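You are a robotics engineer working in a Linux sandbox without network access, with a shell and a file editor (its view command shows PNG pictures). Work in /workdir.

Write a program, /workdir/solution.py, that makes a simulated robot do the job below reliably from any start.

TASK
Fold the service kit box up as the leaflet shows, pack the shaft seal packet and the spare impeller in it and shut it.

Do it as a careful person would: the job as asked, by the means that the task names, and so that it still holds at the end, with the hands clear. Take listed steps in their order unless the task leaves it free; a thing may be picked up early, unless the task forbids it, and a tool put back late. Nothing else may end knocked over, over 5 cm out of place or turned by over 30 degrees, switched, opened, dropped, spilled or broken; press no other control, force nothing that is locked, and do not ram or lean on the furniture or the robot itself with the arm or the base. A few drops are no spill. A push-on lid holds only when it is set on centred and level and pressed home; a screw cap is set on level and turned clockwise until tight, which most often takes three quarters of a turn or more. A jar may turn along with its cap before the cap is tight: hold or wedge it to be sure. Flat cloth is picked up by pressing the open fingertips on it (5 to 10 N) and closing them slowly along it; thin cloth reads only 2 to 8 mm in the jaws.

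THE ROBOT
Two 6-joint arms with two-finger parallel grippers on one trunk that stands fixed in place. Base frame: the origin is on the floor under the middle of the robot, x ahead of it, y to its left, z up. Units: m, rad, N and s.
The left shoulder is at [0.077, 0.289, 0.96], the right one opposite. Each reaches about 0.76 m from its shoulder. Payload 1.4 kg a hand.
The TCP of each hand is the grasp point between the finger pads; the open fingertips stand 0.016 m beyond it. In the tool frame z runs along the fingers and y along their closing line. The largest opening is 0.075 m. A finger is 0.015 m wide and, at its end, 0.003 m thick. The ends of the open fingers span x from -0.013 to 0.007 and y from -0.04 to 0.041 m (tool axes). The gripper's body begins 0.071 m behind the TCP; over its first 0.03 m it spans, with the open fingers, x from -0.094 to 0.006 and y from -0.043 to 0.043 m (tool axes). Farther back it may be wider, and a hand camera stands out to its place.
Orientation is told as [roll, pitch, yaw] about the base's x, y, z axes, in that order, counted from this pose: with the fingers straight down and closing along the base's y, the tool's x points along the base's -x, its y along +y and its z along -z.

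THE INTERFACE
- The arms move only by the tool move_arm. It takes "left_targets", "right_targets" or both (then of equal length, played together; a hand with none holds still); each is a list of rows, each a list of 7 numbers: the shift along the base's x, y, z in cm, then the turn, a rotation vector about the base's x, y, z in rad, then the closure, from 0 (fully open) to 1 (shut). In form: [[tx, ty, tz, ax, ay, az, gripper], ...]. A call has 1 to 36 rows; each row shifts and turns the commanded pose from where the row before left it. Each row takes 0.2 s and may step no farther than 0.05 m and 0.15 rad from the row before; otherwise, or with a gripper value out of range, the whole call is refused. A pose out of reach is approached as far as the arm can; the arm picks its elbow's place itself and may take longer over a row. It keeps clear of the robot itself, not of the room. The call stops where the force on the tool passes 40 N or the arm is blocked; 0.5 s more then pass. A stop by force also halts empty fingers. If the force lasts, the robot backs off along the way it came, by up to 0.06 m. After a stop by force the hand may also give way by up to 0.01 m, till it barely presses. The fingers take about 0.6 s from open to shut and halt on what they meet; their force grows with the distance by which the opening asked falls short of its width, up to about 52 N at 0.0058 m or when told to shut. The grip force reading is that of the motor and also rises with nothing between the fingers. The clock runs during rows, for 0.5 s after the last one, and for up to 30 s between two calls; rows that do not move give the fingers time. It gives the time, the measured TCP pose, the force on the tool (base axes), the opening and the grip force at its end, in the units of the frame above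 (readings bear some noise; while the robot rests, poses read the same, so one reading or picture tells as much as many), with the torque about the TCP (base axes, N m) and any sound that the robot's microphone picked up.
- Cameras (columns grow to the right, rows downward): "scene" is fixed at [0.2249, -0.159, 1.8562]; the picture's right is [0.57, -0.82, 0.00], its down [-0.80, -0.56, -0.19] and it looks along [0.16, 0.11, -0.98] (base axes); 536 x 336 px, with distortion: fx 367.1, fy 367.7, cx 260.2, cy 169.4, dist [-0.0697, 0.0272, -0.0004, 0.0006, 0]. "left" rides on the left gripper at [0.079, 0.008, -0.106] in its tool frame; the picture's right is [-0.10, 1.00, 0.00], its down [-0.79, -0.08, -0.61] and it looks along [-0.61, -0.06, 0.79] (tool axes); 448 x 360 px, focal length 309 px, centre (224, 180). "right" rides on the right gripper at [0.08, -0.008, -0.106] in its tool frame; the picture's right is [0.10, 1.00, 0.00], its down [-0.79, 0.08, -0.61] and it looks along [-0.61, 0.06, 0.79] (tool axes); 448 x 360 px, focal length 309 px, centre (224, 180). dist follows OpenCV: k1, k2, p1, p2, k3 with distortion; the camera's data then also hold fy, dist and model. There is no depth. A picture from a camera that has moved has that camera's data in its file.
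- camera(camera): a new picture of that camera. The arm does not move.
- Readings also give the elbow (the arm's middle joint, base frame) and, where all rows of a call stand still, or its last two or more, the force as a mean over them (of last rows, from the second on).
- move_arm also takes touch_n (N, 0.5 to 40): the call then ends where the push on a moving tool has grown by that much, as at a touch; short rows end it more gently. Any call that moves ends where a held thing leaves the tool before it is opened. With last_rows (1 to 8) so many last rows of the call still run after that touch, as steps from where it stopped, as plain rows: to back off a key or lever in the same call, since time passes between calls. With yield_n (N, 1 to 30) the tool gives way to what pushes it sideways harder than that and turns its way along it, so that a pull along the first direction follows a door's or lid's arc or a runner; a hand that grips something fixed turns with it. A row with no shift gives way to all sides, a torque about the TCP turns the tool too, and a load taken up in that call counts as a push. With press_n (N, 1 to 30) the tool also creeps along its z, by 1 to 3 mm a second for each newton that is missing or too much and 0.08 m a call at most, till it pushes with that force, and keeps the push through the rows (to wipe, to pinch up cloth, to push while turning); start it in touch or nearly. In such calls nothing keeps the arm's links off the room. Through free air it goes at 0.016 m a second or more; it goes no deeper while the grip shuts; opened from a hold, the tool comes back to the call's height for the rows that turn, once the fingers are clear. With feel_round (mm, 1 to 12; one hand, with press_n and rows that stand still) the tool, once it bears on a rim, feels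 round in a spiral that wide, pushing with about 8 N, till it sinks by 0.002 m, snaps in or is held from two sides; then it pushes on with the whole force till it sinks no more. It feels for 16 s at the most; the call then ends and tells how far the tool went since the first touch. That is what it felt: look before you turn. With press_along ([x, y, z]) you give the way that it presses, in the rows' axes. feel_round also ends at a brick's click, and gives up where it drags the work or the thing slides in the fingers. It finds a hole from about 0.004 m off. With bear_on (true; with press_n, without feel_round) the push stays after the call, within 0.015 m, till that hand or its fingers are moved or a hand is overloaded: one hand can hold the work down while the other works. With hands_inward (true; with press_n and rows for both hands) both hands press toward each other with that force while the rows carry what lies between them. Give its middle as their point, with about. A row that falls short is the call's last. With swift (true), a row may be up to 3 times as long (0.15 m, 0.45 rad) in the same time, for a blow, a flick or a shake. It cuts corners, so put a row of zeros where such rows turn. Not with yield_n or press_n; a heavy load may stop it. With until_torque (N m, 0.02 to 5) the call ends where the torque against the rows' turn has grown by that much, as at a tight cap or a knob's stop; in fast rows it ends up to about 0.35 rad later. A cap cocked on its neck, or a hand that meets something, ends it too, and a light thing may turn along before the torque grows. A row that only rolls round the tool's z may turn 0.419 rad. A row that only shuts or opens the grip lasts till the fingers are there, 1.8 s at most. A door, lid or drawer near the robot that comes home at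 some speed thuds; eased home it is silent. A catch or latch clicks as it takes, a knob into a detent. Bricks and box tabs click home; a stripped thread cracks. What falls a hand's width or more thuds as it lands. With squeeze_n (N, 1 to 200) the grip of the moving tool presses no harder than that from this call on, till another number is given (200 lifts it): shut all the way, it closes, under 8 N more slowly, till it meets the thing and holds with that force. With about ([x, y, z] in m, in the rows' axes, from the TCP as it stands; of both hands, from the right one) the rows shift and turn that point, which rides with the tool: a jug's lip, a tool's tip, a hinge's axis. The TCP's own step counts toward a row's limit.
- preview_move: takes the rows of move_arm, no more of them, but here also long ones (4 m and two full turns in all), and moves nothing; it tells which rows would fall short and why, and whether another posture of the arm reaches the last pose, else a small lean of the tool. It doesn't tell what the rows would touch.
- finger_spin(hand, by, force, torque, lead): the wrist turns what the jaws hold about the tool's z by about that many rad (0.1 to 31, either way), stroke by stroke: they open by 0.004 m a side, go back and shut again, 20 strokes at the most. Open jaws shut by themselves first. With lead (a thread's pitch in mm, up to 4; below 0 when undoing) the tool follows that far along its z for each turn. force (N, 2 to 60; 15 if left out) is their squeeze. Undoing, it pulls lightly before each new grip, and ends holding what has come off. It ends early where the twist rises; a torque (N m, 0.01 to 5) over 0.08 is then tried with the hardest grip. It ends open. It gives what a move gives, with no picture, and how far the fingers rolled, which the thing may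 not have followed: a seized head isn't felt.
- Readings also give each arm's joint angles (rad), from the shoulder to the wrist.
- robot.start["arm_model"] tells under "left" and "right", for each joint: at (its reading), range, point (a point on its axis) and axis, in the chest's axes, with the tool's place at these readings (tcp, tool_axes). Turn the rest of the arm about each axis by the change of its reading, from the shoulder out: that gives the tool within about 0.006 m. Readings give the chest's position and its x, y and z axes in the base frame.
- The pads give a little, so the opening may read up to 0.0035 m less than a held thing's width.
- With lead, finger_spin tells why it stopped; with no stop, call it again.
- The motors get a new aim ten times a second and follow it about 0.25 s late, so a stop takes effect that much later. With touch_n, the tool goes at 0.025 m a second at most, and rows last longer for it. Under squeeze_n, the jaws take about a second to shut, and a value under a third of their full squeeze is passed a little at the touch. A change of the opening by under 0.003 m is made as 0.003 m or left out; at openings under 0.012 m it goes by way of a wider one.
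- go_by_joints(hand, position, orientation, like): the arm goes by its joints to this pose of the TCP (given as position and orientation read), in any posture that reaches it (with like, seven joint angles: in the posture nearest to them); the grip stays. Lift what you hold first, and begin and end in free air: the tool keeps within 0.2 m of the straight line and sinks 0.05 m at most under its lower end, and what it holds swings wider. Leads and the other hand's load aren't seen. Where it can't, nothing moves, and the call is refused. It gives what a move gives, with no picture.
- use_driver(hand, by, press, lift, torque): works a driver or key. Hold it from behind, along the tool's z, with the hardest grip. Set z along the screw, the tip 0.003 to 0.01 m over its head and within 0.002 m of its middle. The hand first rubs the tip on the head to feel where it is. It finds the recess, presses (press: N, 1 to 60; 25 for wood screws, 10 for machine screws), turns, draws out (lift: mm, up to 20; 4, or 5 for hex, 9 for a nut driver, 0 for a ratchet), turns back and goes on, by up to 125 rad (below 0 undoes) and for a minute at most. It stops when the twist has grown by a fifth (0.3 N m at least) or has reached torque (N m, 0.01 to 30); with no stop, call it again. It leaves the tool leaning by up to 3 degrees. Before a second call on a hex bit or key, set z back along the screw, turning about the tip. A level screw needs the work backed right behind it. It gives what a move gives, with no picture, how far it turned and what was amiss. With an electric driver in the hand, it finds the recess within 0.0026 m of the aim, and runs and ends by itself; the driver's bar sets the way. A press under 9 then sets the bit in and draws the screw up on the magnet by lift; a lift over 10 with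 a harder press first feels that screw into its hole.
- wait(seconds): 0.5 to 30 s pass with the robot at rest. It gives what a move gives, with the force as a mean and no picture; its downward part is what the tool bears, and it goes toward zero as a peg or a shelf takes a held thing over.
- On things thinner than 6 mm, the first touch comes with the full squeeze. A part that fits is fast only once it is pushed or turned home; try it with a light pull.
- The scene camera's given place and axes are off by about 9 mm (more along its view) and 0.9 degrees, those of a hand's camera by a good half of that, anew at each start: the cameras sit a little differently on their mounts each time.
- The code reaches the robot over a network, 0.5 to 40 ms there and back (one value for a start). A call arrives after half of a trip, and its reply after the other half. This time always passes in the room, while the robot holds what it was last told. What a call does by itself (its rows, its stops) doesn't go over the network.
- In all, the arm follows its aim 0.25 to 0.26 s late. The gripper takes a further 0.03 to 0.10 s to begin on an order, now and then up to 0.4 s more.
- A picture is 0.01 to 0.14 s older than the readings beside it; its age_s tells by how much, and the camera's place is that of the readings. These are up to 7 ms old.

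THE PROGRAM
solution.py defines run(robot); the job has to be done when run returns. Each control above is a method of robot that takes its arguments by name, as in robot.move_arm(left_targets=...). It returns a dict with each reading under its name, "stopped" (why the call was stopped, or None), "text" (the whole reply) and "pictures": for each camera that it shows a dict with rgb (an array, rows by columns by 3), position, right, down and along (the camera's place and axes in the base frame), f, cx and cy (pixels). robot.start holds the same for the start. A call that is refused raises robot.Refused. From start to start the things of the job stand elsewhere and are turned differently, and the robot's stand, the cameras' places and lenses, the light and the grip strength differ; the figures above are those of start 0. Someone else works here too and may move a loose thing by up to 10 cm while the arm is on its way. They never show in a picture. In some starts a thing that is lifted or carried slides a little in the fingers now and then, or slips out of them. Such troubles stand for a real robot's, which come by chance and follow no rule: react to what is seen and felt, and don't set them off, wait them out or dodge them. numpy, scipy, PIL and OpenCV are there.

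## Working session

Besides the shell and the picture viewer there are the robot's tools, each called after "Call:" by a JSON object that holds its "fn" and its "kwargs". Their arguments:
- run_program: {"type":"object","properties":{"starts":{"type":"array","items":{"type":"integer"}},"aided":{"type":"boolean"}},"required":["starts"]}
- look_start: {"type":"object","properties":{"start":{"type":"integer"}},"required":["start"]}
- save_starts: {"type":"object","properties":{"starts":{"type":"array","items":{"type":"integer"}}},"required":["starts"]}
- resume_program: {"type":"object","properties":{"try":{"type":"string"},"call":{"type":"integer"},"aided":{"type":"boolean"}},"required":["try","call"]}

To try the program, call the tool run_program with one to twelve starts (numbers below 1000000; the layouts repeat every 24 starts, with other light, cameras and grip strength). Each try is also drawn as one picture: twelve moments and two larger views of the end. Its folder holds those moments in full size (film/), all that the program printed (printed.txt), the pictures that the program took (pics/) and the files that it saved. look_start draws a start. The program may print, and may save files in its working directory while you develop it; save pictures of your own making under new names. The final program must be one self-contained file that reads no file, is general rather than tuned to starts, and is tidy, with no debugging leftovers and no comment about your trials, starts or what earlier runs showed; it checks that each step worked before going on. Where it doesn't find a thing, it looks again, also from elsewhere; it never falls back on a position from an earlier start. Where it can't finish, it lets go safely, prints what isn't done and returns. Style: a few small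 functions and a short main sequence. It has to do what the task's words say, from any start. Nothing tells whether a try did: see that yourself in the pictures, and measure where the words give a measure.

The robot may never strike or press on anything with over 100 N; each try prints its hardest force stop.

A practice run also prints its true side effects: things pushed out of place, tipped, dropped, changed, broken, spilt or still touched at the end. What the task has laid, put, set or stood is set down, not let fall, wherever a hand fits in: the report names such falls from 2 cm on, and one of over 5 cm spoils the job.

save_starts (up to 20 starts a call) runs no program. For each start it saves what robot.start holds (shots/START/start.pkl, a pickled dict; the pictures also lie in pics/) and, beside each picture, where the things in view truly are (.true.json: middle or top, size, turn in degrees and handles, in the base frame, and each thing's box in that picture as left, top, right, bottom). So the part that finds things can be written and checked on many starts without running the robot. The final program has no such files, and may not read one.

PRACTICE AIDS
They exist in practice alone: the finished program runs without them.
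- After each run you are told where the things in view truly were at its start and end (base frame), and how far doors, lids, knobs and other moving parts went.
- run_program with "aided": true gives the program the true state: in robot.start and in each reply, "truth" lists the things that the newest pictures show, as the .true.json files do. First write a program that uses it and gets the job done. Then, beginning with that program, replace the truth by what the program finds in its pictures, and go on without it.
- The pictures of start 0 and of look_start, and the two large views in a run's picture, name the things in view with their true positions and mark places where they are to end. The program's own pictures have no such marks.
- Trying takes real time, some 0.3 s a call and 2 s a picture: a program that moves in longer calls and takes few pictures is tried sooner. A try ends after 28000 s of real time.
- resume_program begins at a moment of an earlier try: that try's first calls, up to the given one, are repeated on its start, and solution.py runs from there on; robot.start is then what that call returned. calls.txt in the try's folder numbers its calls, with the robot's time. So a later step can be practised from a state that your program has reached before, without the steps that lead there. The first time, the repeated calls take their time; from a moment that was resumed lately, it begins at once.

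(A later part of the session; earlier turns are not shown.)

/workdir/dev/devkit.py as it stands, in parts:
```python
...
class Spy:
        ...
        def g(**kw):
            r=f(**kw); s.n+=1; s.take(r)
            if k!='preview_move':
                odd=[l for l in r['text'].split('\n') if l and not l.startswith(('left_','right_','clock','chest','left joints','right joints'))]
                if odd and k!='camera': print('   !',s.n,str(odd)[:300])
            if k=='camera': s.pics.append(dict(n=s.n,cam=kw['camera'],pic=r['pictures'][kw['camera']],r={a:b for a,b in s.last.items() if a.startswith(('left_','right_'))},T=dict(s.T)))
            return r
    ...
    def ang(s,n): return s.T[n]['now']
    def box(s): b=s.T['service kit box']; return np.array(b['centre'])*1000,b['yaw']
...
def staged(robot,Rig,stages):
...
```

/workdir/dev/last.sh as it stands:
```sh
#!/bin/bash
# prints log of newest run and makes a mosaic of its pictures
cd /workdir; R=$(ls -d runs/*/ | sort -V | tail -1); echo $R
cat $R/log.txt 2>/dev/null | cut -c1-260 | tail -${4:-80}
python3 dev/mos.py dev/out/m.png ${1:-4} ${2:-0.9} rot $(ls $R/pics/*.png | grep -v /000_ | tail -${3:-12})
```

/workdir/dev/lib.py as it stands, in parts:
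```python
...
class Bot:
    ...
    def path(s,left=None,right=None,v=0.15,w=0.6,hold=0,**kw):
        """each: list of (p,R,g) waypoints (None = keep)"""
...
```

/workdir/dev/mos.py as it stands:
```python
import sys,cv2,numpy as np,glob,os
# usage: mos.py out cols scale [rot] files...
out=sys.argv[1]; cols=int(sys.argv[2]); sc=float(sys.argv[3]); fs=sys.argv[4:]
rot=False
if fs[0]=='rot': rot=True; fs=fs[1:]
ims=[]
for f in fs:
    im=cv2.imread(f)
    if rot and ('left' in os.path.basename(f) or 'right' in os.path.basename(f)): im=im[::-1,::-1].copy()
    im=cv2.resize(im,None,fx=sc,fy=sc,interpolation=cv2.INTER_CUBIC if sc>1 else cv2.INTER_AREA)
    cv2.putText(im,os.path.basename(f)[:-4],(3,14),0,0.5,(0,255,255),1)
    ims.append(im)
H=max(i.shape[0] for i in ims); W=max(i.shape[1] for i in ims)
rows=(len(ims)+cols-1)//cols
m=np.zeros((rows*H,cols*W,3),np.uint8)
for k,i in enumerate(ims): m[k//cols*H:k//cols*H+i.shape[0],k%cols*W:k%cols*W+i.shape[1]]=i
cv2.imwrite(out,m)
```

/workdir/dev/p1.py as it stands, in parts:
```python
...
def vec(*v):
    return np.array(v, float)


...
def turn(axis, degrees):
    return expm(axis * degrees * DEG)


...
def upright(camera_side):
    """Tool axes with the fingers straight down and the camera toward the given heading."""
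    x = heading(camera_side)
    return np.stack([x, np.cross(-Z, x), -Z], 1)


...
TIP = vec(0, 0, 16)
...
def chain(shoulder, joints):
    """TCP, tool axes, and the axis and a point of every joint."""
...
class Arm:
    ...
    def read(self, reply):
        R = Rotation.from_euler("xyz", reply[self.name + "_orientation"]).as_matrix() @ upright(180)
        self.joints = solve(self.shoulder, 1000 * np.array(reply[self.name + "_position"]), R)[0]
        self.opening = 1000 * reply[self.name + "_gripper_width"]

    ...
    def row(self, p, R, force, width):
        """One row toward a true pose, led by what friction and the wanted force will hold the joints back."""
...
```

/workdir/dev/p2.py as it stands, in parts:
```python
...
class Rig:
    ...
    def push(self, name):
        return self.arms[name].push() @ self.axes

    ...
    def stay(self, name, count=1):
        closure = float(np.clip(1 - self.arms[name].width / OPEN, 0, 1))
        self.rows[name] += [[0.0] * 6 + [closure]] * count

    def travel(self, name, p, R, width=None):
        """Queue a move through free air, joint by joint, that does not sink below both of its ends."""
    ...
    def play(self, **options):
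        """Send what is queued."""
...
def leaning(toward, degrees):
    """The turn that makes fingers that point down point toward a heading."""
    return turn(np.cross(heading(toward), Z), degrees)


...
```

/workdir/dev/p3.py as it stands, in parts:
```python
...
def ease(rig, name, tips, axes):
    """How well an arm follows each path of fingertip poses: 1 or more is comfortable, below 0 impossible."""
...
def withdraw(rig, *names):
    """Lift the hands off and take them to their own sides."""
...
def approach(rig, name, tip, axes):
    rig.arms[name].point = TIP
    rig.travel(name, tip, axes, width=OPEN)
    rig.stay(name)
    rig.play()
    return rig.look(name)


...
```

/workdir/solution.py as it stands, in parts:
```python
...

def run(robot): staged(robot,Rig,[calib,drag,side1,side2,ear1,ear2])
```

Call:
{"fn": "resume_program", "kwargs": {"try": "030_start21", "call": 32, "aided": true}}

```text
start 21: the program ran to its end; ended at 111 s after 21 calls; force stops 0; side effects: kit box is still touched; kit box front is still touched; picture: runs/039_start21/film.png
truly, at the start (base frame, m): service kit box middle [0.501, 0.055, 0.741], turned 19.0 degrees; shaft seal packet middle [0.767, -0.179, 0.749], turned -83.0 degrees; service kit box inside top [0.5, 0.056, 0.743], turned 19.0 degrees; spare impeller middle [0.632, -0.221, 0.748], turned -42.0 degrees; service kit box lid flap middle [0.407, 0.334, 0.741], turned to 0.0 degrees (shut 90.0, open 0.0); service kit box left front ear middle [0.426, -0.079, 0.741], turned to -0.0 degrees (shut 90.0, open 0.0); service kit box lid middle [0.436, 0.245, 0.741], turned to 0.0 degrees (shut 90.0, open 0.0); service kit box left side middle [0.393, 0.018, 0.741], turned to -0.0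 degrees (shut 90.0, open 0.0); service kit box left lid wing middle [0.339, 0.216, 0.741], turned to 0.0 degrees (shut 90.0, open 0.0); service kit box right lid wing middle [0.532, 0.281, 0.741], turned to 0.0 degrees (shut 90.0, open 0.0); service kit box inner wall middle [0.552, -0.1, 0.741], turned to -0.0 degrees (shut 90.0, open 0.0); service kit box wall top middle [0.543, -0.072, 0.741], turned to -0.0 degrees (shut 90.0, open 0.0); service kit box front wall middle [0.534, -0.043, 0.741], turned to -0.0 degrees (shut 90.0, open 0.0); service kit box left back ear middle [0.361, 0.116, 0.741], turned to 0.0 degrees (shut 90.0, open 0.0); service kit box back wall middle [0.468, 0.152, 0.741], turned to -0.0 degrees (shut 90.0, open 0.0); service kit box right back ear middle [0.575, 0.188, 0.741], turned to 0.0 degrees (shut 90.0, open 0.0)
truly, at the end (base frame, m): service kit box middle [0.445, 0.076, 0.741], turned 18.0 degrees; shaft seal packet middle [0.767, -0.179, 0.749], turned -83.0 degrees; service kit box inside top [0.445, 0.077, 0.743], turned 18.0 degrees; spare impeller middle [0.632, -0.221, 0.748], turned -42.0 degrees; service kit box right side middle [0.553, 0.111, 0.742], turned to 0.6 degrees (shut 90.0, open 0.0); service kit box front wall middle [0.478, -0.022, 0.741], turned to -0.0 degrees (shut 90.0, open 0.0); service kit box right back ear middle [0.52, 0.208, 0.742], turned to 0.1 degrees (shut 90.0, open 0.0); service kit box left front ear middle [0.37, -0.057, 0.742], turned to 0.0 degrees (shut 90.0, open 0.0); service kit box wall top middle [0.487, -0.051, 0.741], turned to 0.6 degrees (shut 90.0, open 0.0); service kit box left side middle [0.338, 0.04, 0.742], turned to 0.1 degrees (shut 90.0, open 0.0); service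 kit box inner wall middle [0.496, -0.079, 0.742], turned to -0.0 degrees (shut 90.0, open 0.0); service kit box back wall middle [0.413, 0.174, 0.742], turned to 0.1 degrees (shut 90.0, open 0.0); service kit box right front ear middle [0.585, 0.014, 0.742], turned to 0.1 degrees (shut 90.0, open 0.0); service kit box right lid wing middle [0.478, 0.302, 0.742], turned to 0.2 degrees (shut 90.0, open 0.0); service kit box left back ear middle [0.306, 0.137, 0.742], turned to 0.1 degrees (shut 90.0, open 0.0); service kit box lid middle [0.382, 0.267, 0.742], turned to -0.1 degrees (shut 90.0, open 0.0)
truly, parts that move: service kit box lid flap turns from 90 (shut) to 0 (open) degrees: 0 at the start, 0 to 0 on the way, 0 at the end; service kit box left front ear turns from 90 (shut) to 0 (open) degrees: -0 at the start, -0 to -0 on the way, 0 at the end; service kit box lid turns from 90 (shut) to 0 (open) degrees: 0 at the start, -0.1 to 0 on the way, -0.1 at the end; service kit box left side turns from 90 (shut) to 0 (open) degrees: -0 at the start, -0 to 0.1 on the way, 0.1 at the end; service kit box left lid wing turns from 90 (shut) to 0 (open) degrees: 0 at the start, 0 to 0.3 on the way, 0.3 at the end; service kit box right lid wing turns from 90 (shut) to 0 (open) degrees: 0 at the start, 0 to 0.2 on the way, 0.2 at the end; service kit box inner wall turns from 90 (shut) to 0 (open) degrees: -0 at the start, -0 to -0 on the way, -0 at the end; service kit box wall top turns from 90 (shut) to 0 (open) degrees: -0 at the start, -0 to 0.6 on the way, 0.6 at the end
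```

```bash
cd /workdir; dev/last.sh 4 0.8 12 | grep -v '^    \|^  File'
```

```text
runs/039_start21/
resume (np.float64(0.00040000000000001146), '/workdir/dev/ck/030_start21_drag.key')
left [ 0.7  1.3 32.5] z [-0.6 -5.  -8.6] x [-0.3  8.7 -5. ] hold [-35. -63.   3.] [ 4.8  1.3 -8.7] [-8.4 -2.2 -5. ]
looks 0.9692307692307692 0.9518072289156626
[39 74s] pinched 21 l:[72.3 49.5  2.9] P[ -0.1   0.6 -18.2] w64.0 g7.7 box[445  75 741] 18 t0 
[40 75s] tilted l:[64.  50.4  1.6] P[ -0.1   1.5 -19.5] w45.9 g0.0 box[445  75 741] 18 t0 
[41 78s] opened l:[79.1 45.9 13.9] P[0.3 0.6 0.3] w74.6 g0.1 box[445  75 741] 18 t0 
[43 84s] pinched 21 l:[73.2 48.   3.3] P[ -0.4   0.9 -18.1] w62.9 g9.5 box[445  75 741] 18 t0 
[44 87s] tilted l:[62.5 48.6  0.9] P[ -0.1   1.9 -18.7] w38.0 g0.0 box[445  75 741] 18 t0 
[45 90s] opened l:[80.8 46.  13.3] P[ 0.   0.4 -0.3] w75.0 g0.1 box[445  75 741] 18 t0 
[47 95s] pinched 21 l:[72.1 48.3  2.9] P[ -0.3   1.1 -17.5] w65.7 g8.4 box[445  76 741] 18 t0 
[48 98s] tilted l:[55.2 49.2  0.4] P[  0.3   2.  -18.6] w29.5 g0.0 box[445  76 741] 18 t0 
[49 101s] opened l:[78.4 45.1 12.8] P[-0.1  0.9  1.3] w75.0 g0.0 box[445  76 741] 18 t0 
[51 106s] pinched 21 l:[72.9 48.5  2.9] P[ -0.4   1.  -17.6] w64.5 g10.0 box[445  76 741] 18 t0 
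[52 108s] tilted l:[64.5 49.1  1.6] P[ -0.1   1.5 -19.7] w47.5 g0.0 box[445  76 741] 18 t0 
[53 111s] opened l:[79.4 46.2 13. ] P[0.1 0.5 0.1] w75.0 g0.0 box[445  76 741] 18 t0 
Traceback (most recent call last):
p1.Stuck: the side+ could not be lifted

[53 111s] failed l:[79.4 46.2 13. ] P[0.1 0.5 0.1] w75.0 g0.0 r:[-39.3 -63.6   1.7] P[  0.4   0.2 -18.1] w74.9 g0.1 box[445  76 741] 18 t0  | est[448.6  63.6 742.5  17.1] 
```

```bash
cd /workdir; python3 - <<'EOF'
s=open('/workdir/solution.py').read()
s=s[:s.index('def run(')]+'''
def ptest(g):
    name='left'; arm=g.arms[name]; m=1
    out=m*X; along=np.cross(out,Z); crease=vec(m*86.5,20,0); panel='side+'
    ax=leaning(150,-30)@upright(150); ax=leaning(200,-30)@upright(200); place=vec(-40,-55,3)
    approach(g,'right',place+100*Z,ax); g.to('right',place+14*Z); g.to('right',place+3*Z,speed=25); g.to('right',force=-18*Z); g.play()
    print(approach(g,name,crease+90*Z+40*out,turn(X,-30)@upright(90)))
    for kind,tau,lean,N in [('A',t,l,N) for N in (8,) for t in (-8,-20) for l in (6,18,30)]+[('A',-12,24,5),('A',-12,24,11)]+[('B',t,l,8) for t in (-8,-20) for l in (6,25)]:
        axes=turn(along,tau)@turn(X,-lean)@upright(90 if kind=='A' else 180); w=75 if kind=='A' else 0
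        sd=np.sign(out@axes[:,1])
        C=np.array([[x,y,16] for x in(-6,6) for y in ((sd*37.5,sd*40.5) if kind=='A' else (-3,3))]); W=C@axes.T
        low=W[:,2].min(); k=np.argmin(W@out+100*(W[:,2]>low+2.6)); arm.point=C[k]; h=W[k,2]-low
        e=crease+53.5*out+h*Z
        g.to(name,e+7*out+15*Z,axes,width=w); g.stay(name,4); g.to(name,e+7*out,speed=25); g.to(name,force=-4*Z); g.play(squeeze_n=20)
        xx=lambda:(g.at(name)[0]-e)[[0,2]]
        o=[f'{kind,tau,lean,N} h{h:.1f} {xx()}']
        g.to(name,e,force=-4*Z-2*out,speed=25); g.play(); o.append(f'{xx()}')
        g.to(name,force=-3*Z-N*out); g.to('right',force=-18*Z+0.6*N*out); g.stay(name,2); g.play(); o.append(f'{xx()} P{g.push(name)}')
        q=g.at(name)[0]
        for t in(7,14):
            T=turn(along,t); g.to(name,q-53.5*out+T@(53.5*out),force=T@(-N*out+0.5*Z),speed=20); g.stay(name,2); g.play(); o.append(f'| {xx()} a{g.robot.ang(panel):.1f}')
        print(*o,g.robot.box()[0][:2])
        g.to(name,force=0*Z); g.to('right',force=-18*Z); g.to(name,e+12*out+20*Z); g.play()
    withdraw(g,name); withdraw(g,'right')
def run(robot): staged(robot,Rig,[calib,drag,ptest])
'''
open('/workdir/solution.py','w').write(s)
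EOF
```

```text
(no output)
```

Call:
{"fn": "resume_program", "kwargs": {"try": "030_start21", "call": 32, "aided": true}}

```text
start 21: the program ran to its end; ended at 68 s after 5 calls; force stops 0; side effects: kit box is still touched; kit box front is still touched; picture: runs/040_start21/film.png
truly, at the start (base frame, m): service kit box middle [0.501, 0.055, 0.741], turned 19.0 degrees; shaft seal packet middle [0.767, -0.179, 0.749], turned -83.0 degrees; service kit box inside top [0.5, 0.056, 0.743], turned 19.0 degrees; spare impeller middle [0.632, -0.221, 0.748], turned -42.0 degrees; service kit box lid flap middle [0.407, 0.334, 0.741], turned to 0.0 degrees (shut 90.0, open 0.0); service kit box left front ear middle [0.426, -0.079, 0.741], turned to -0.0 degrees (shut 90.0, open 0.0); service kit box lid middle [0.436, 0.245, 0.741], turned to 0.0 degrees (shut 90.0, open 0.0); service kit box left side middle [0.393, 0.018, 0.741], turned to -0.0 degrees (shut 90.0, open 0.0); service kit box left lid wing middle [0.339, 0.216, 0.741], turned to 0.0 degrees (shut 90.0, open 0.0); service kit box right lid wing middle [0.532, 0.281, 0.741], turned to 0.0 degrees (shut 90.0, open 0.0); service kit box inner wall middle [0.552, -0.1, 0.741], turned to -0.0 degrees (shut 90.0, open 0.0); service kit box wall top middle [0.543, -0.072, 0.741], turned to -0.0 degrees (shut 90.0, open 0.0); service kit box front wall middle [0.534, -0.043, 0.741], turned to -0.0 degrees (shut 90.0, open 0.0); service kit box left back ear middle [0.361, 0.116, 0.741], turned to 0.0 degrees (shut 90.0, open 0.0); service kit box back wall middle [0.468, 0.152, 0.741], turned to -0.0 degrees (shut 90.0, open 0.0); service kit box right back ear middle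 [0.575, 0.188, 0.741], turned to 0.0 degrees (shut 90.0, open 0.0)
truly, at the end (base frame, m): service kit box middle [0.445, 0.075, 0.741], turned 18.0 degrees; shaft seal packet middle [0.767, -0.179, 0.749], turned -83.0 degrees; service kit box inside top [0.444, 0.077, 0.743], turned 18.0 degrees; spare impeller middle [0.632, -0.221, 0.748], turned -42.0 degrees; service kit box front wall middle [0.477, -0.023, 0.741], turned to -0.0 degrees (shut 90.0, open 0.0); service kit box left front ear middle [0.37, -0.058, 0.742], turned to 0.0 degrees (shut 90.0, open 0.0); service kit box wall top middle [0.487, -0.051, 0.742], turned to 0.6 degrees (shut 90.0, open 0.0); service kit box left side middle [0.337, 0.04, 0.741], turned to 0.0 degrees (shut 90.0, open 0.0); service kit box right side middle [0.552, 0.111, 0.742], turned to 0.0 degrees (shut 90.0, open 0.0); service kit box inner wall middle [0.496, -0.079, 0.742], turned to -0.0 degrees (shut 90.0, open 0.0); service kit box right back ear middle [0.52, 0.208, 0.742], turned to 0.0 degrees (shut 90.0, open 0.0); service kit box right front ear middle [0.584, 0.014, 0.742], turned to 0.2 degrees (shut 90.0, open 0.0); service kit box back wall middle [0.412, 0.173, 0.741], turned to 0.0 degrees (shut 90.0, open 0.0); service kit box left back ear middle [0.305, 0.137, 0.742], turned to 0.0 degrees (shut 90.0, open 0.0); service kit box right lid wing middle [0.477, 0.302, 0.742], turned to 0.2 degrees (shut 90.0, open 0.0); service kit box lid middle [0.381, 0.266, 0.742], turned to -0.0 degrees (shut 90.0, open 0.0)
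truly, parts that move: service kit box lid flap turns from 90 (shut) to 0 (open) degrees: 0 at the start, 0 to 0 on the way, 0 at the end; service kit box left front ear turns from 90 (shut) to 0 (open) degrees: -0 at the start, -0 to -0 on the way, 0 at the end; service kit box lid turns from 90 (shut) to 0 (open) degrees: 0 at the start, 0 to 0 on the way, -0 at the end; service kit box left side turns from 90 (shut) to 0 (open) degrees: -0 at the start, -0 to -0 on the way, 0 at the end; service kit box left lid wing turns from 90 (shut) to 0 (open) degrees: 0 at the start, 0 to 0.3 on the way, 0.3 at the end; service kit box right lid wing turns from 90 (shut) to 0 (open) degrees: 0 at the start, 0 to 0.2 on the way, 0.2 at the end; service kit box inner wall turns from 90 (shut) to 0 (open) degrees: -0 at the start, -0 to -0 on the way, -0 at the end; service kit box wall top turns from 90 (shut) to 0 (open) degrees: -0 at the start, -0 to 0.6 on the way, 0.6 at the end
```

```bash
cd /workdir; rm -f dev/ck/*ptest*; dev/last.sh 3 1.0 3 2>&1| grep -v '^    \|^  File'
```

```text
runs/040_start21/
resume (np.float64(0.00040000000000001146), '/workdir/dev/ck/030_start21_drag.key')
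0.958904109589041
Traceback (most recent call last):
p1.Stuck: a pose is out of the left arm's reach

[37 68s] failed l:[164.2  23.8  87.9] P[-20.2  13.1  23.5] w75.0 g0.0 r:[-44.4 -56.9   1.4] P[  0.7   0.5 -18.5] w74.9 g0.1 box[445  75 741] 18 t0  | est[448.5  64.1 742.6  17.3] 
```

```bash
cd /workdir; python3 - <<'EOF'
s=open('/workdir/solution.py').read()
s=s.replace("arm=g.arms[name]; m=1","arm=g.arms[name]; m=-1").replace("panel='side+'","panel='side-'").replace("place=vec(-40,-55,3)","place=vec(45,-55,3)").replace("ax=leaning(200,-30)@upright(200)","ax=leaning(240,-35)@upright(240)")
s=s.replace("upright(90 if kind=='A' else 180)","upright(90 if kind=='A' else 0)")
s=s.replace("        e=crease+53.5*out+h*Z\n","        e=crease+53.5*out+h*Z\n        ez=ease(g,name,(e+axes@(TIP-arm.point))[None],axes[None])\n        if ez<-0.2: print(kind,tau,lean,'no',ez); continue\n")
s=s.replace("g.to(name,e+7*out+15*Z,axes,width=w)","g.travel(name,e+7*out+35*Z,axes,width=w); g.to(name,e+7*out+15*Z)")
open('/workdir/solution.py','w').write(s)
EOF
```

```text
(no output)
```

Call:
{"fn": "resume_program", "kwargs": {"try": "030_start21", "call": 32, "aided": true}}

```text
start 21: the program ran to its end; ended at 73 s after 7 calls; force stops 0; side effects: kit box is still touched; kit box front is still touched; picture: runs/041_start21/film.png
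truly, at the start (base frame, m): service kit box middle [0.501, 0.055, 0.741], turned 19.0 degrees; shaft seal packet middle [0.767, -0.179, 0.749], turned -83.0 degrees; service kit box inside top [0.5, 0.056, 0.743], turned 19.0 degrees; spare impeller middle [0.632, -0.221, 0.748], turned -42.0 degrees; service kit box lid flap middle [0.407, 0.334, 0.741], turned to 0.0 degrees (shut 90.0, open 0.0); service kit box left front ear middle [0.426, -0.079, 0.741], turned to -0.0 degrees (shut 90.0, open 0.0); service kit box lid middle [0.436, 0.245, 0.741], turned to 0.0 degrees (shut 90.0, open 0.0); service kit box left side middle [0.393, 0.018, 0.741], turned to -0.0 degrees (shut 90.0, open 0.0); service kit box left lid wing middle [0.339, 0.216, 0.741], turned to 0.0 degrees (shut 90.0, open 0.0); service kit box right lid wing middle [0.532, 0.281, 0.741], turned to 0.0 degrees (shut 90.0, open 0.0); service kit box inner wall middle [0.552, -0.1, 0.741], turned to -0.0 degrees (shut 90.0, open 0.0); service kit box wall top middle [0.543, -0.072, 0.741], turned to -0.0 degrees (shut 90.0, open 0.0); service kit box front wall middle [0.534, -0.043, 0.741], turned to -0.0 degrees (shut 90.0, open 0.0); service kit box left back ear middle [0.361, 0.116, 0.741], turned to 0.0 degrees (shut 90.0, open 0.0); service kit box back wall middle [0.468, 0.152, 0.741], turned to -0.0 degrees (shut 90.0, open 0.0); service kit box right back ear middle [0.575, 0.188, 0.741], turned to 0.0 degrees (shut 90.0, open 0.0)
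truly, at the end (base frame, m): service kit box middle [0.445, 0.075, 0.741], turned 18.0 degrees; shaft seal packet middle [0.767, -0.179, 0.749], turned -83.0 degrees; service kit box inside top [0.444, 0.077, 0.743], turned 18.0 degrees; spare impeller middle [0.632, -0.221, 0.748], turned -42.0 degrees; service kit box left side middle [0.337, 0.04, 0.742], turned to 0.0 degrees (shut 90.0, open 0.0); service kit box front wall middle [0.477, -0.023, 0.741], turned to 0.0 degrees (shut 90.0, open 0.0); service kit box wall top middle [0.487, -0.051, 0.742], turned to 0.6 degrees (shut 90.0, open 0.0); service kit box right front ear middle [0.584, 0.014, 0.742], turned to 0.2 degrees (shut 90.0, open 0.0); service kit box right side middle [0.552, 0.111, 0.741], turned to 0.0 degrees (shut 90.0, open 0.0); service kit box inner wall middle [0.496, -0.079, 0.742], turned to -0.0 degrees (shut 90.0, open 0.0); service kit box left front ear middle [0.37, -0.058, 0.742], turned to 0.0 degrees (shut 90.0, open 0.0); service kit box back wall middle [0.412, 0.173, 0.741], turned to 0.0 degrees (shut 90.0, open 0.0); service kit box right back ear middle [0.52, 0.208, 0.742], turned to 0.0 degrees (shut 90.0, open 0.0); service kit box left lid wing middle [0.283, 0.237, 0.742], turned to 0.3 degrees (shut 90.0, open 0.0); service kit box lid middle [0.381, 0.266, 0.742], turned to -0.0 degrees (shut 90.0, open 0.0); service kit box right lid wing middle [0.477, 0.302, 0.742], turned to 0.2 degrees (shut 90.0, open 0.0)
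truly, parts that move: service kit box lid flap turns from 90 (shut) to 0 (open) degrees: 0 at the start, 0 to 0 on the way, 0 at the end; service kit box left front ear turns from 90 (shut) to 0 (open) degrees: -0 at the start, -0 to -0 on the way, 0 at the end; service kit box lid turns from 90 (shut) to 0 (open) degrees: 0 at the start, 0 to 0 on the way, -0 at the end; service kit box left side turns from 90 (shut) to 0 (open) degrees: -0 at the start, -0 to -0 on the way, 0 at the end; service kit box left lid wing turns from 90 (shut) to 0 (open) degrees: 0 at the start, 0 to 0.3 on the way, 0.3 at the end; service kit box right lid wing turns from 90 (shut) to 0 (open) degrees: 0 at the start, 0 to 0.2 on the way, 0.2 at the end; service kit box inner wall turns from 90 (shut) to 0 (open) degrees: -0 at the start, -0 to -0 on the way, -0 at the end; service kit box wall top turns from 90 (shut) to 0 (open) degrees: -0 at the start, -0 to 0.6 on the way, 0.6 at the end
```

```bash
cd /workdir; rm -f dev/ck/*ptest*; dev/last.sh 3 1.0 3 2>&1| grep -v '^    \|^  File'
```

```text
runs/041_start21/
resume (np.float64(0.00040000000000001146), '/workdir/dev/ck/030_start21_drag.key')
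0.9545454545454546
   ! 39 ['left hand out of reach, approached as far as the arm can: row 1 (row 1: the arm would meet the other arm; short by 0.006 m and 0.017 rad)']
Traceback (most recent call last):
p1.Stuck: a move was cut short: clock: 72.7
left_position: [0.3381, 0.0545, 0.7645]
left_orientation: [0.153, -0.061, -1.306]
left_contact_force: [-2.8, 0.9, 6.5]
left_ft_torque: [-0.05, 0.18, 0.04]
left_gripper_width: 0.075
left_grasp_force: 0.2
left_joint angles: [0.827, 0.674, 0.0, 1.834, 0.508, 1.679, -0.482]
left_elbow: [0.18

[39 73s] failed l:[-147.1   20.5    2.6] P[ 0.   0.  -0.8] w75.0 g0.2 r:[ 41.3 -56.3   0.5] P[ -0.1   0.2 -17. ] w75.0 g0.0 box[445  75 741] 18 t0  | est[447.8  62.7 742.3  17.4] 
```

```bash
cd /workdir; cat > dev/t10.py <<'EOF'
import sys; sys.path.insert(0,'/workdir/dev')
from p3 import *
import pickle
np.set_printoptions(precision=0,suppress=True,linewidth=200)
rig=pickle.load(open('dev/ck/030_start21_drag.pkl','rb'))[0]
L,Rr=rig.arms['left'],rig.arms['right']
def sk(arm,j):
    tcp,R,_,p=chain(arm.shoulder,j); return np.r_[p[2:5],[tcp+R@vec(-44,0,-100)],[tcp+R@vec(0,0,-50)],[tcp],[tcp+R@vec(80,0,-110)]]
ax=leaning(240,-35)@upright(240); Rr.point=TIP
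Rr.row(rig.origin+rig.axes@vec(45,-55,6),rig.axes@ax,-18*Z,75)
out=-X; along=np.cross(out,Z); axes=turn(along,-8)@turn(X,-6)@upright(90); L.point=TIP+np.sign(out@axes[:,1])*37.5*Y
L.row(rig.origin+rig.axes@vec(-147,20,0),rig.axes@axes,-4*Z,75)
for nm,a,b in (('aim',L.aim,Rr.aim),('sent',L.sent,Rr.sent)):
    A,B=sk(L,a),sk(Rr,b); print(nm); print(A); print(B); print(np.linalg.norm(A[:,None]-B,axis=-1))
EOF
python3 dev/t10.py; cat dev/fitguard2.py; python3 -c "
import pickle;d=pickle.load(open('dev/probe_pair.pkl','rb'));print(len(d));print(d[0])"
```

```text
aim
[[ 184.  165. 1167.]
 [ 313.   26. 1001.]
 [ 319.   19.  927.]
 [ 330.   19.  862.]
 [ 327.   61.  810.]
 [ 336.   61.  761.]
 [ 297.  139.  866.]]
[[ 268. -171. 1099.]
 [ 460.  -52.  988.]
 [ 489.  -34.  922.]
 [ 497.    4.  869.]
 [ 494.   -1.  802.]
 [ 500.   28.  762.]
 [ 471.  -98.  803.]]
[[353. 394. 439. 461. 506. 531. 533.]
 [225. 167. 202. 227. 270. 303. 282.]
 [261. 169. 178. 188. 216. 245. 229.]
 [310. 194. 178. 167. 175. 197. 193.]
 [375. 249. 218. 188. 178. 182. 215.]
 [415. 282. 241. 201. 175. 167. 213.]
 [389. 279. 264. 240. 249. 253. 301.]]
sent
[[ 189.  160. 1162.]
 [ 314.   23.  991.]
 [ 319.   18.  917.]
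 [ 330.   18.  852.]
 [ 327.   61.  801.]
 [ 335.   62.  751.]
 [ 298.  138.  857.]]
[[ 282. -162. 1067.]
 [ 453.  -55.  916.]
 [ 462.  -49.  843.]
 [ 456.  -24.  782.]
 [ 438.  -44.  721.]
 [ 434.  -25.  675.]
 [ 418. -138.  749.]]
[[348. 420. 469. 500. 546. 576. 558.]
 [203. 176. 221. 257. 305. 341. 309.]
 [237. 152. 174. 197. 238. 271. 249.]
 [285. 157. 148. 150. 181. 210. 206.]
 [350. 206. 179. 156. 173. 186. 225.]
 [391. 233. 191. 151. 150. 152. 216.]
 [366. 254. 250. 239. 267. 280. 320.]]
import sys; sys.path.insert(0,'/workdir/dev')
from p1 import *
import pickle,re
from scipy.optimize import least_squares
np.set_printoptions(precision=0,suppress=True,linewidth=200)
D=pickle.load(open('/workdir/dev/probe_pair.pkl','rb')); SH=vec(60,-300,960); SL=vec(60,300,960)
B=[];F=[]
for d in D:
    m=re.search(r'right hand would fall short.*?\(row (\d+): ([^;]*); short by ([\d.]+) m and ([\d.]+)',d['text'])
    if 'left hand' in d['text']: continue
    if not m: F.append((*d['P'][-1],*d['L'])); continue
    k=int(m[1])
    if k<2 or 'other' not in m[2]: continue
    p,R=d['P'][k-1]; B.append((p-Y*1000*float(m[3]),R,*d['L']))
print(len(B),len(F))
B=[np.array(x) for x in zip(*B)]; F=[np.array(x) for x in zip(*F)]
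S0=np.array([[0,0,5,10],[-25,0,-45,35],[-44,0,-95,50],[-44,0,-166,45],[85,0,-120,28],[25,0,-110,25]],float)
def balls(S,sh,p,R):
    c=p[:,None]+np.einsum('nij,kj->nki',R,S[:,:3]); q=solve(sh,p,R)[0]; pts=np.array([chain(sh,j)[3] for j in q])
    return np.concatenate([c,pts[:,3:4],(pts[:,3:4]*0.7+0.3*pts[:,2:3])],1)
def gap(S,ra,P):
    a=balls(S,SH,P[0],P[1]); b=balls(S,SL,P[2],P[3]); r=np.r_[S[:,3],ra,ra]
    return (np.linalg.norm(a[:,:,None]-b[:,None],axis=-1)-r[:,None]-r[None]).min((1,2))
def body(S,ra,bx,P):
    a=balls(S,SH,P[0],P[1]); r=np.r_[S[:,3],ra,ra]
    return (np.hypot(np.maximum(a[...,0]-bx[0],0),np.maximum(np.maximum(bx[1]-a[...,2],a[...,2]-bx[2]),0))-r).min(1)
BB,FB=pickle.load(open('/workdir/dev/guardB.pkl','rb')); BB=[np.array(x) for x in list(zip(*BB))[:2]]; FB=[np.array(x) for x in zip(*FB)]
def un(x): S=S0.copy(); S[:,[0,2,3]]=x[:18].reshape(6,3); return S,x[18],x[19:22]
x0=np.r_[S0[:,[0,2,3]].ravel(),45,145,815,895]
f=lambda x: np.r_[gap(*un(x)[:2],B),np.minimum(0,gap(*un(x)[:2],F)),body(*un(x),BB),np.minimum(0,body(*un(x),FB)),(x-x0)*0.3]
r=least_squares(f,x0,loss='soft_l1',f_scale=5,max_nfev=25); S,ra,bx=un(r.x); print(S,ra,bx)
for v in (gap(S,ra,B),gap(S,ra,F),body(S,ra,bx,BB),body(S,ra,bx,FB)): print(np.percentile(v,[0,2,10,50,90,98,100]))
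400
{'P': [(array([ 358.41712318, -278.68971687,  759.81888267]), array([[-0.91899666,  0.3940006 ,  0.01444537],
       [ 0.39415023,  0.91899675,  0.00951705],
       [-0.00952552,  0.01443978, -0.99985037]])), (array([ 358.41712318, -258.68971687,  759.81888267]), array([[-0.91899666,  0.3940006 ,  0.01444537],
       [ 0.39415023,  0.91899675,  0.00951705],
       [-0.00952552,  0.01443978, -0.99985037]])), (array([ 358.41712318, -238.68971687,  759.81888267]), array([[-0.91899666,  0.3940006 ,  0.01444537],
       [ 0.39415023,  0.91899675,  0.00951705],
       [-0.00952552,  0.01443978, -0.99985037]])), (array([ 358.41712318, -218.68971687,  759.81888267]), array([[-0.91899666,  0.3940006 ,  0.01444537],
       [ 0.39415023,  0.91899675,  0.00951705],
       [-0.00952552,  0.01443978, -0.99985037]])), (array([ 358.41712318, -198.68971687,  759.81888267]), array([[-0.91899666,  0.3940006 ,  0.01444537],
       [ 0.39415023,  0.91899675,  0.00951705],
       [-0.00952552,  0.01443978, -0.99985037]])), (array([ 358.41712318, -178.68971687,  759.81888267]), array([[-0.91899666,  0.3940006 ,  0.01444537],
       [ 0.39415023,  0.91899675,  0.00951705],
       [-0.00952552,  0.01443978, -0.99985037]])), (array([ 358.41712318, -158.68971687,  759.81888267]), array([[-0.91899666,  0.3940006 ,  0.01444537],
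       [ 0.39415023,  0.91899675,  0.00951705],
       [-0.00952552,  0.01443978, -0.99985037]])), (array([ 358.41712318, -138.68971687,  759.81888267]), array([[-0.91899666,  0.3940006 ,  0.01444537],
       [ 0.39415023,  0.91899675,  0.00951705],
       [-0.00952552,  0.01443978, -0.99985037]])), (array([ 358.41712318, -118.68971687,  759.81888267]), array([[-0.91899666,  0.3940006 ,  0.01444537],
       [ 0.39415023,  0.91899675,  0.00951705],
       [-0.00952552,  0.01443978, -0.99985037]])), (array([358.41712318, -98.68971687, 759.81888267]), array([[-0.91899666,  0.3940006 ,  0.01444537],
       [ 0.39415023,  0.91899675,  0.00951705],
       [-0.00952552,  0.01443978, -0.99985037]])), (array([358.41712318, -78.68971687, 759.81888267]), array([[-0.91899666,  0.3940006 ,  0.01444537],
       [ 0.39415023,  0.91899675,  0.00951705],
       [-0.00952552,  0.01443978, -0.99985037]])), (array([358.41712318, -58.68971687, 759.81888267]), array([[-0.91899666,  0.3940006 ,  0.01444537],
       [ 0.39415023,  0.91899675,  0.00951705],
       [-0.00952552,  0.01443978, -0.99985037]])), (array([358.41712318, -38.68971687, 759.81888267]), array([[-0.91899666,  0.3940006 ,  0.01444537],
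       [ 0.39415023,  0.91899675,  0.00951705],
       [-0.00952552,  0.01443978, -0.99985037]])), (array([358.41712318, -18.68971687, 759.81888267]), array([[-0.91899666,  0.3940006 ,  0.01444537],
       [ 0.39415023,  0.91899675,  0.00951705],
       [-0.00952552,  0.01443978, -0.99985037]])), (array([358.41712318,   1.31028313, 759.81888267]), array([[-0.91899666,  0.3940006 ,  0.01444537],
       [ 0.39415023,  0.91899675,  0.00951705],
       [-0.00952552,  0.01443978, -0.99985037]])), (array([358.41712318,  21.31028313, 759.81888267]), array([[-0.91899666,  0.3940006 ,  0.01444537],
       [ 0.39415023,  0.91899675,  0.00951705],
       [-0.00952552,  0.01443978, -0.99985037]])), (array([358.41712318,  41.31028313, 759.81888267]), array([[-0.91899666,  0.3940006 ,  0.01444537],
       [ 0.39415023,  0.91899675,  0.00951705],
       [-0.00952552,  0.01443978, -0.99985037]]))], 'L': (array([348.72781591,  80.92850293, 762.75518538]), array([[-0.80709419, -0.58158705,  0.10176182],
       [-0.58152268,  0.81284516,  0.03337831],
       [-0.102129  , -0.03223736, -0.99424867]])), 'text': 'right hand would fall short: row 15, 16, 17 (row 15: the arm would meet the other arm; short by 0.021 m and 0.0 rad; another posture of the arm reaches the last pose)'}
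```

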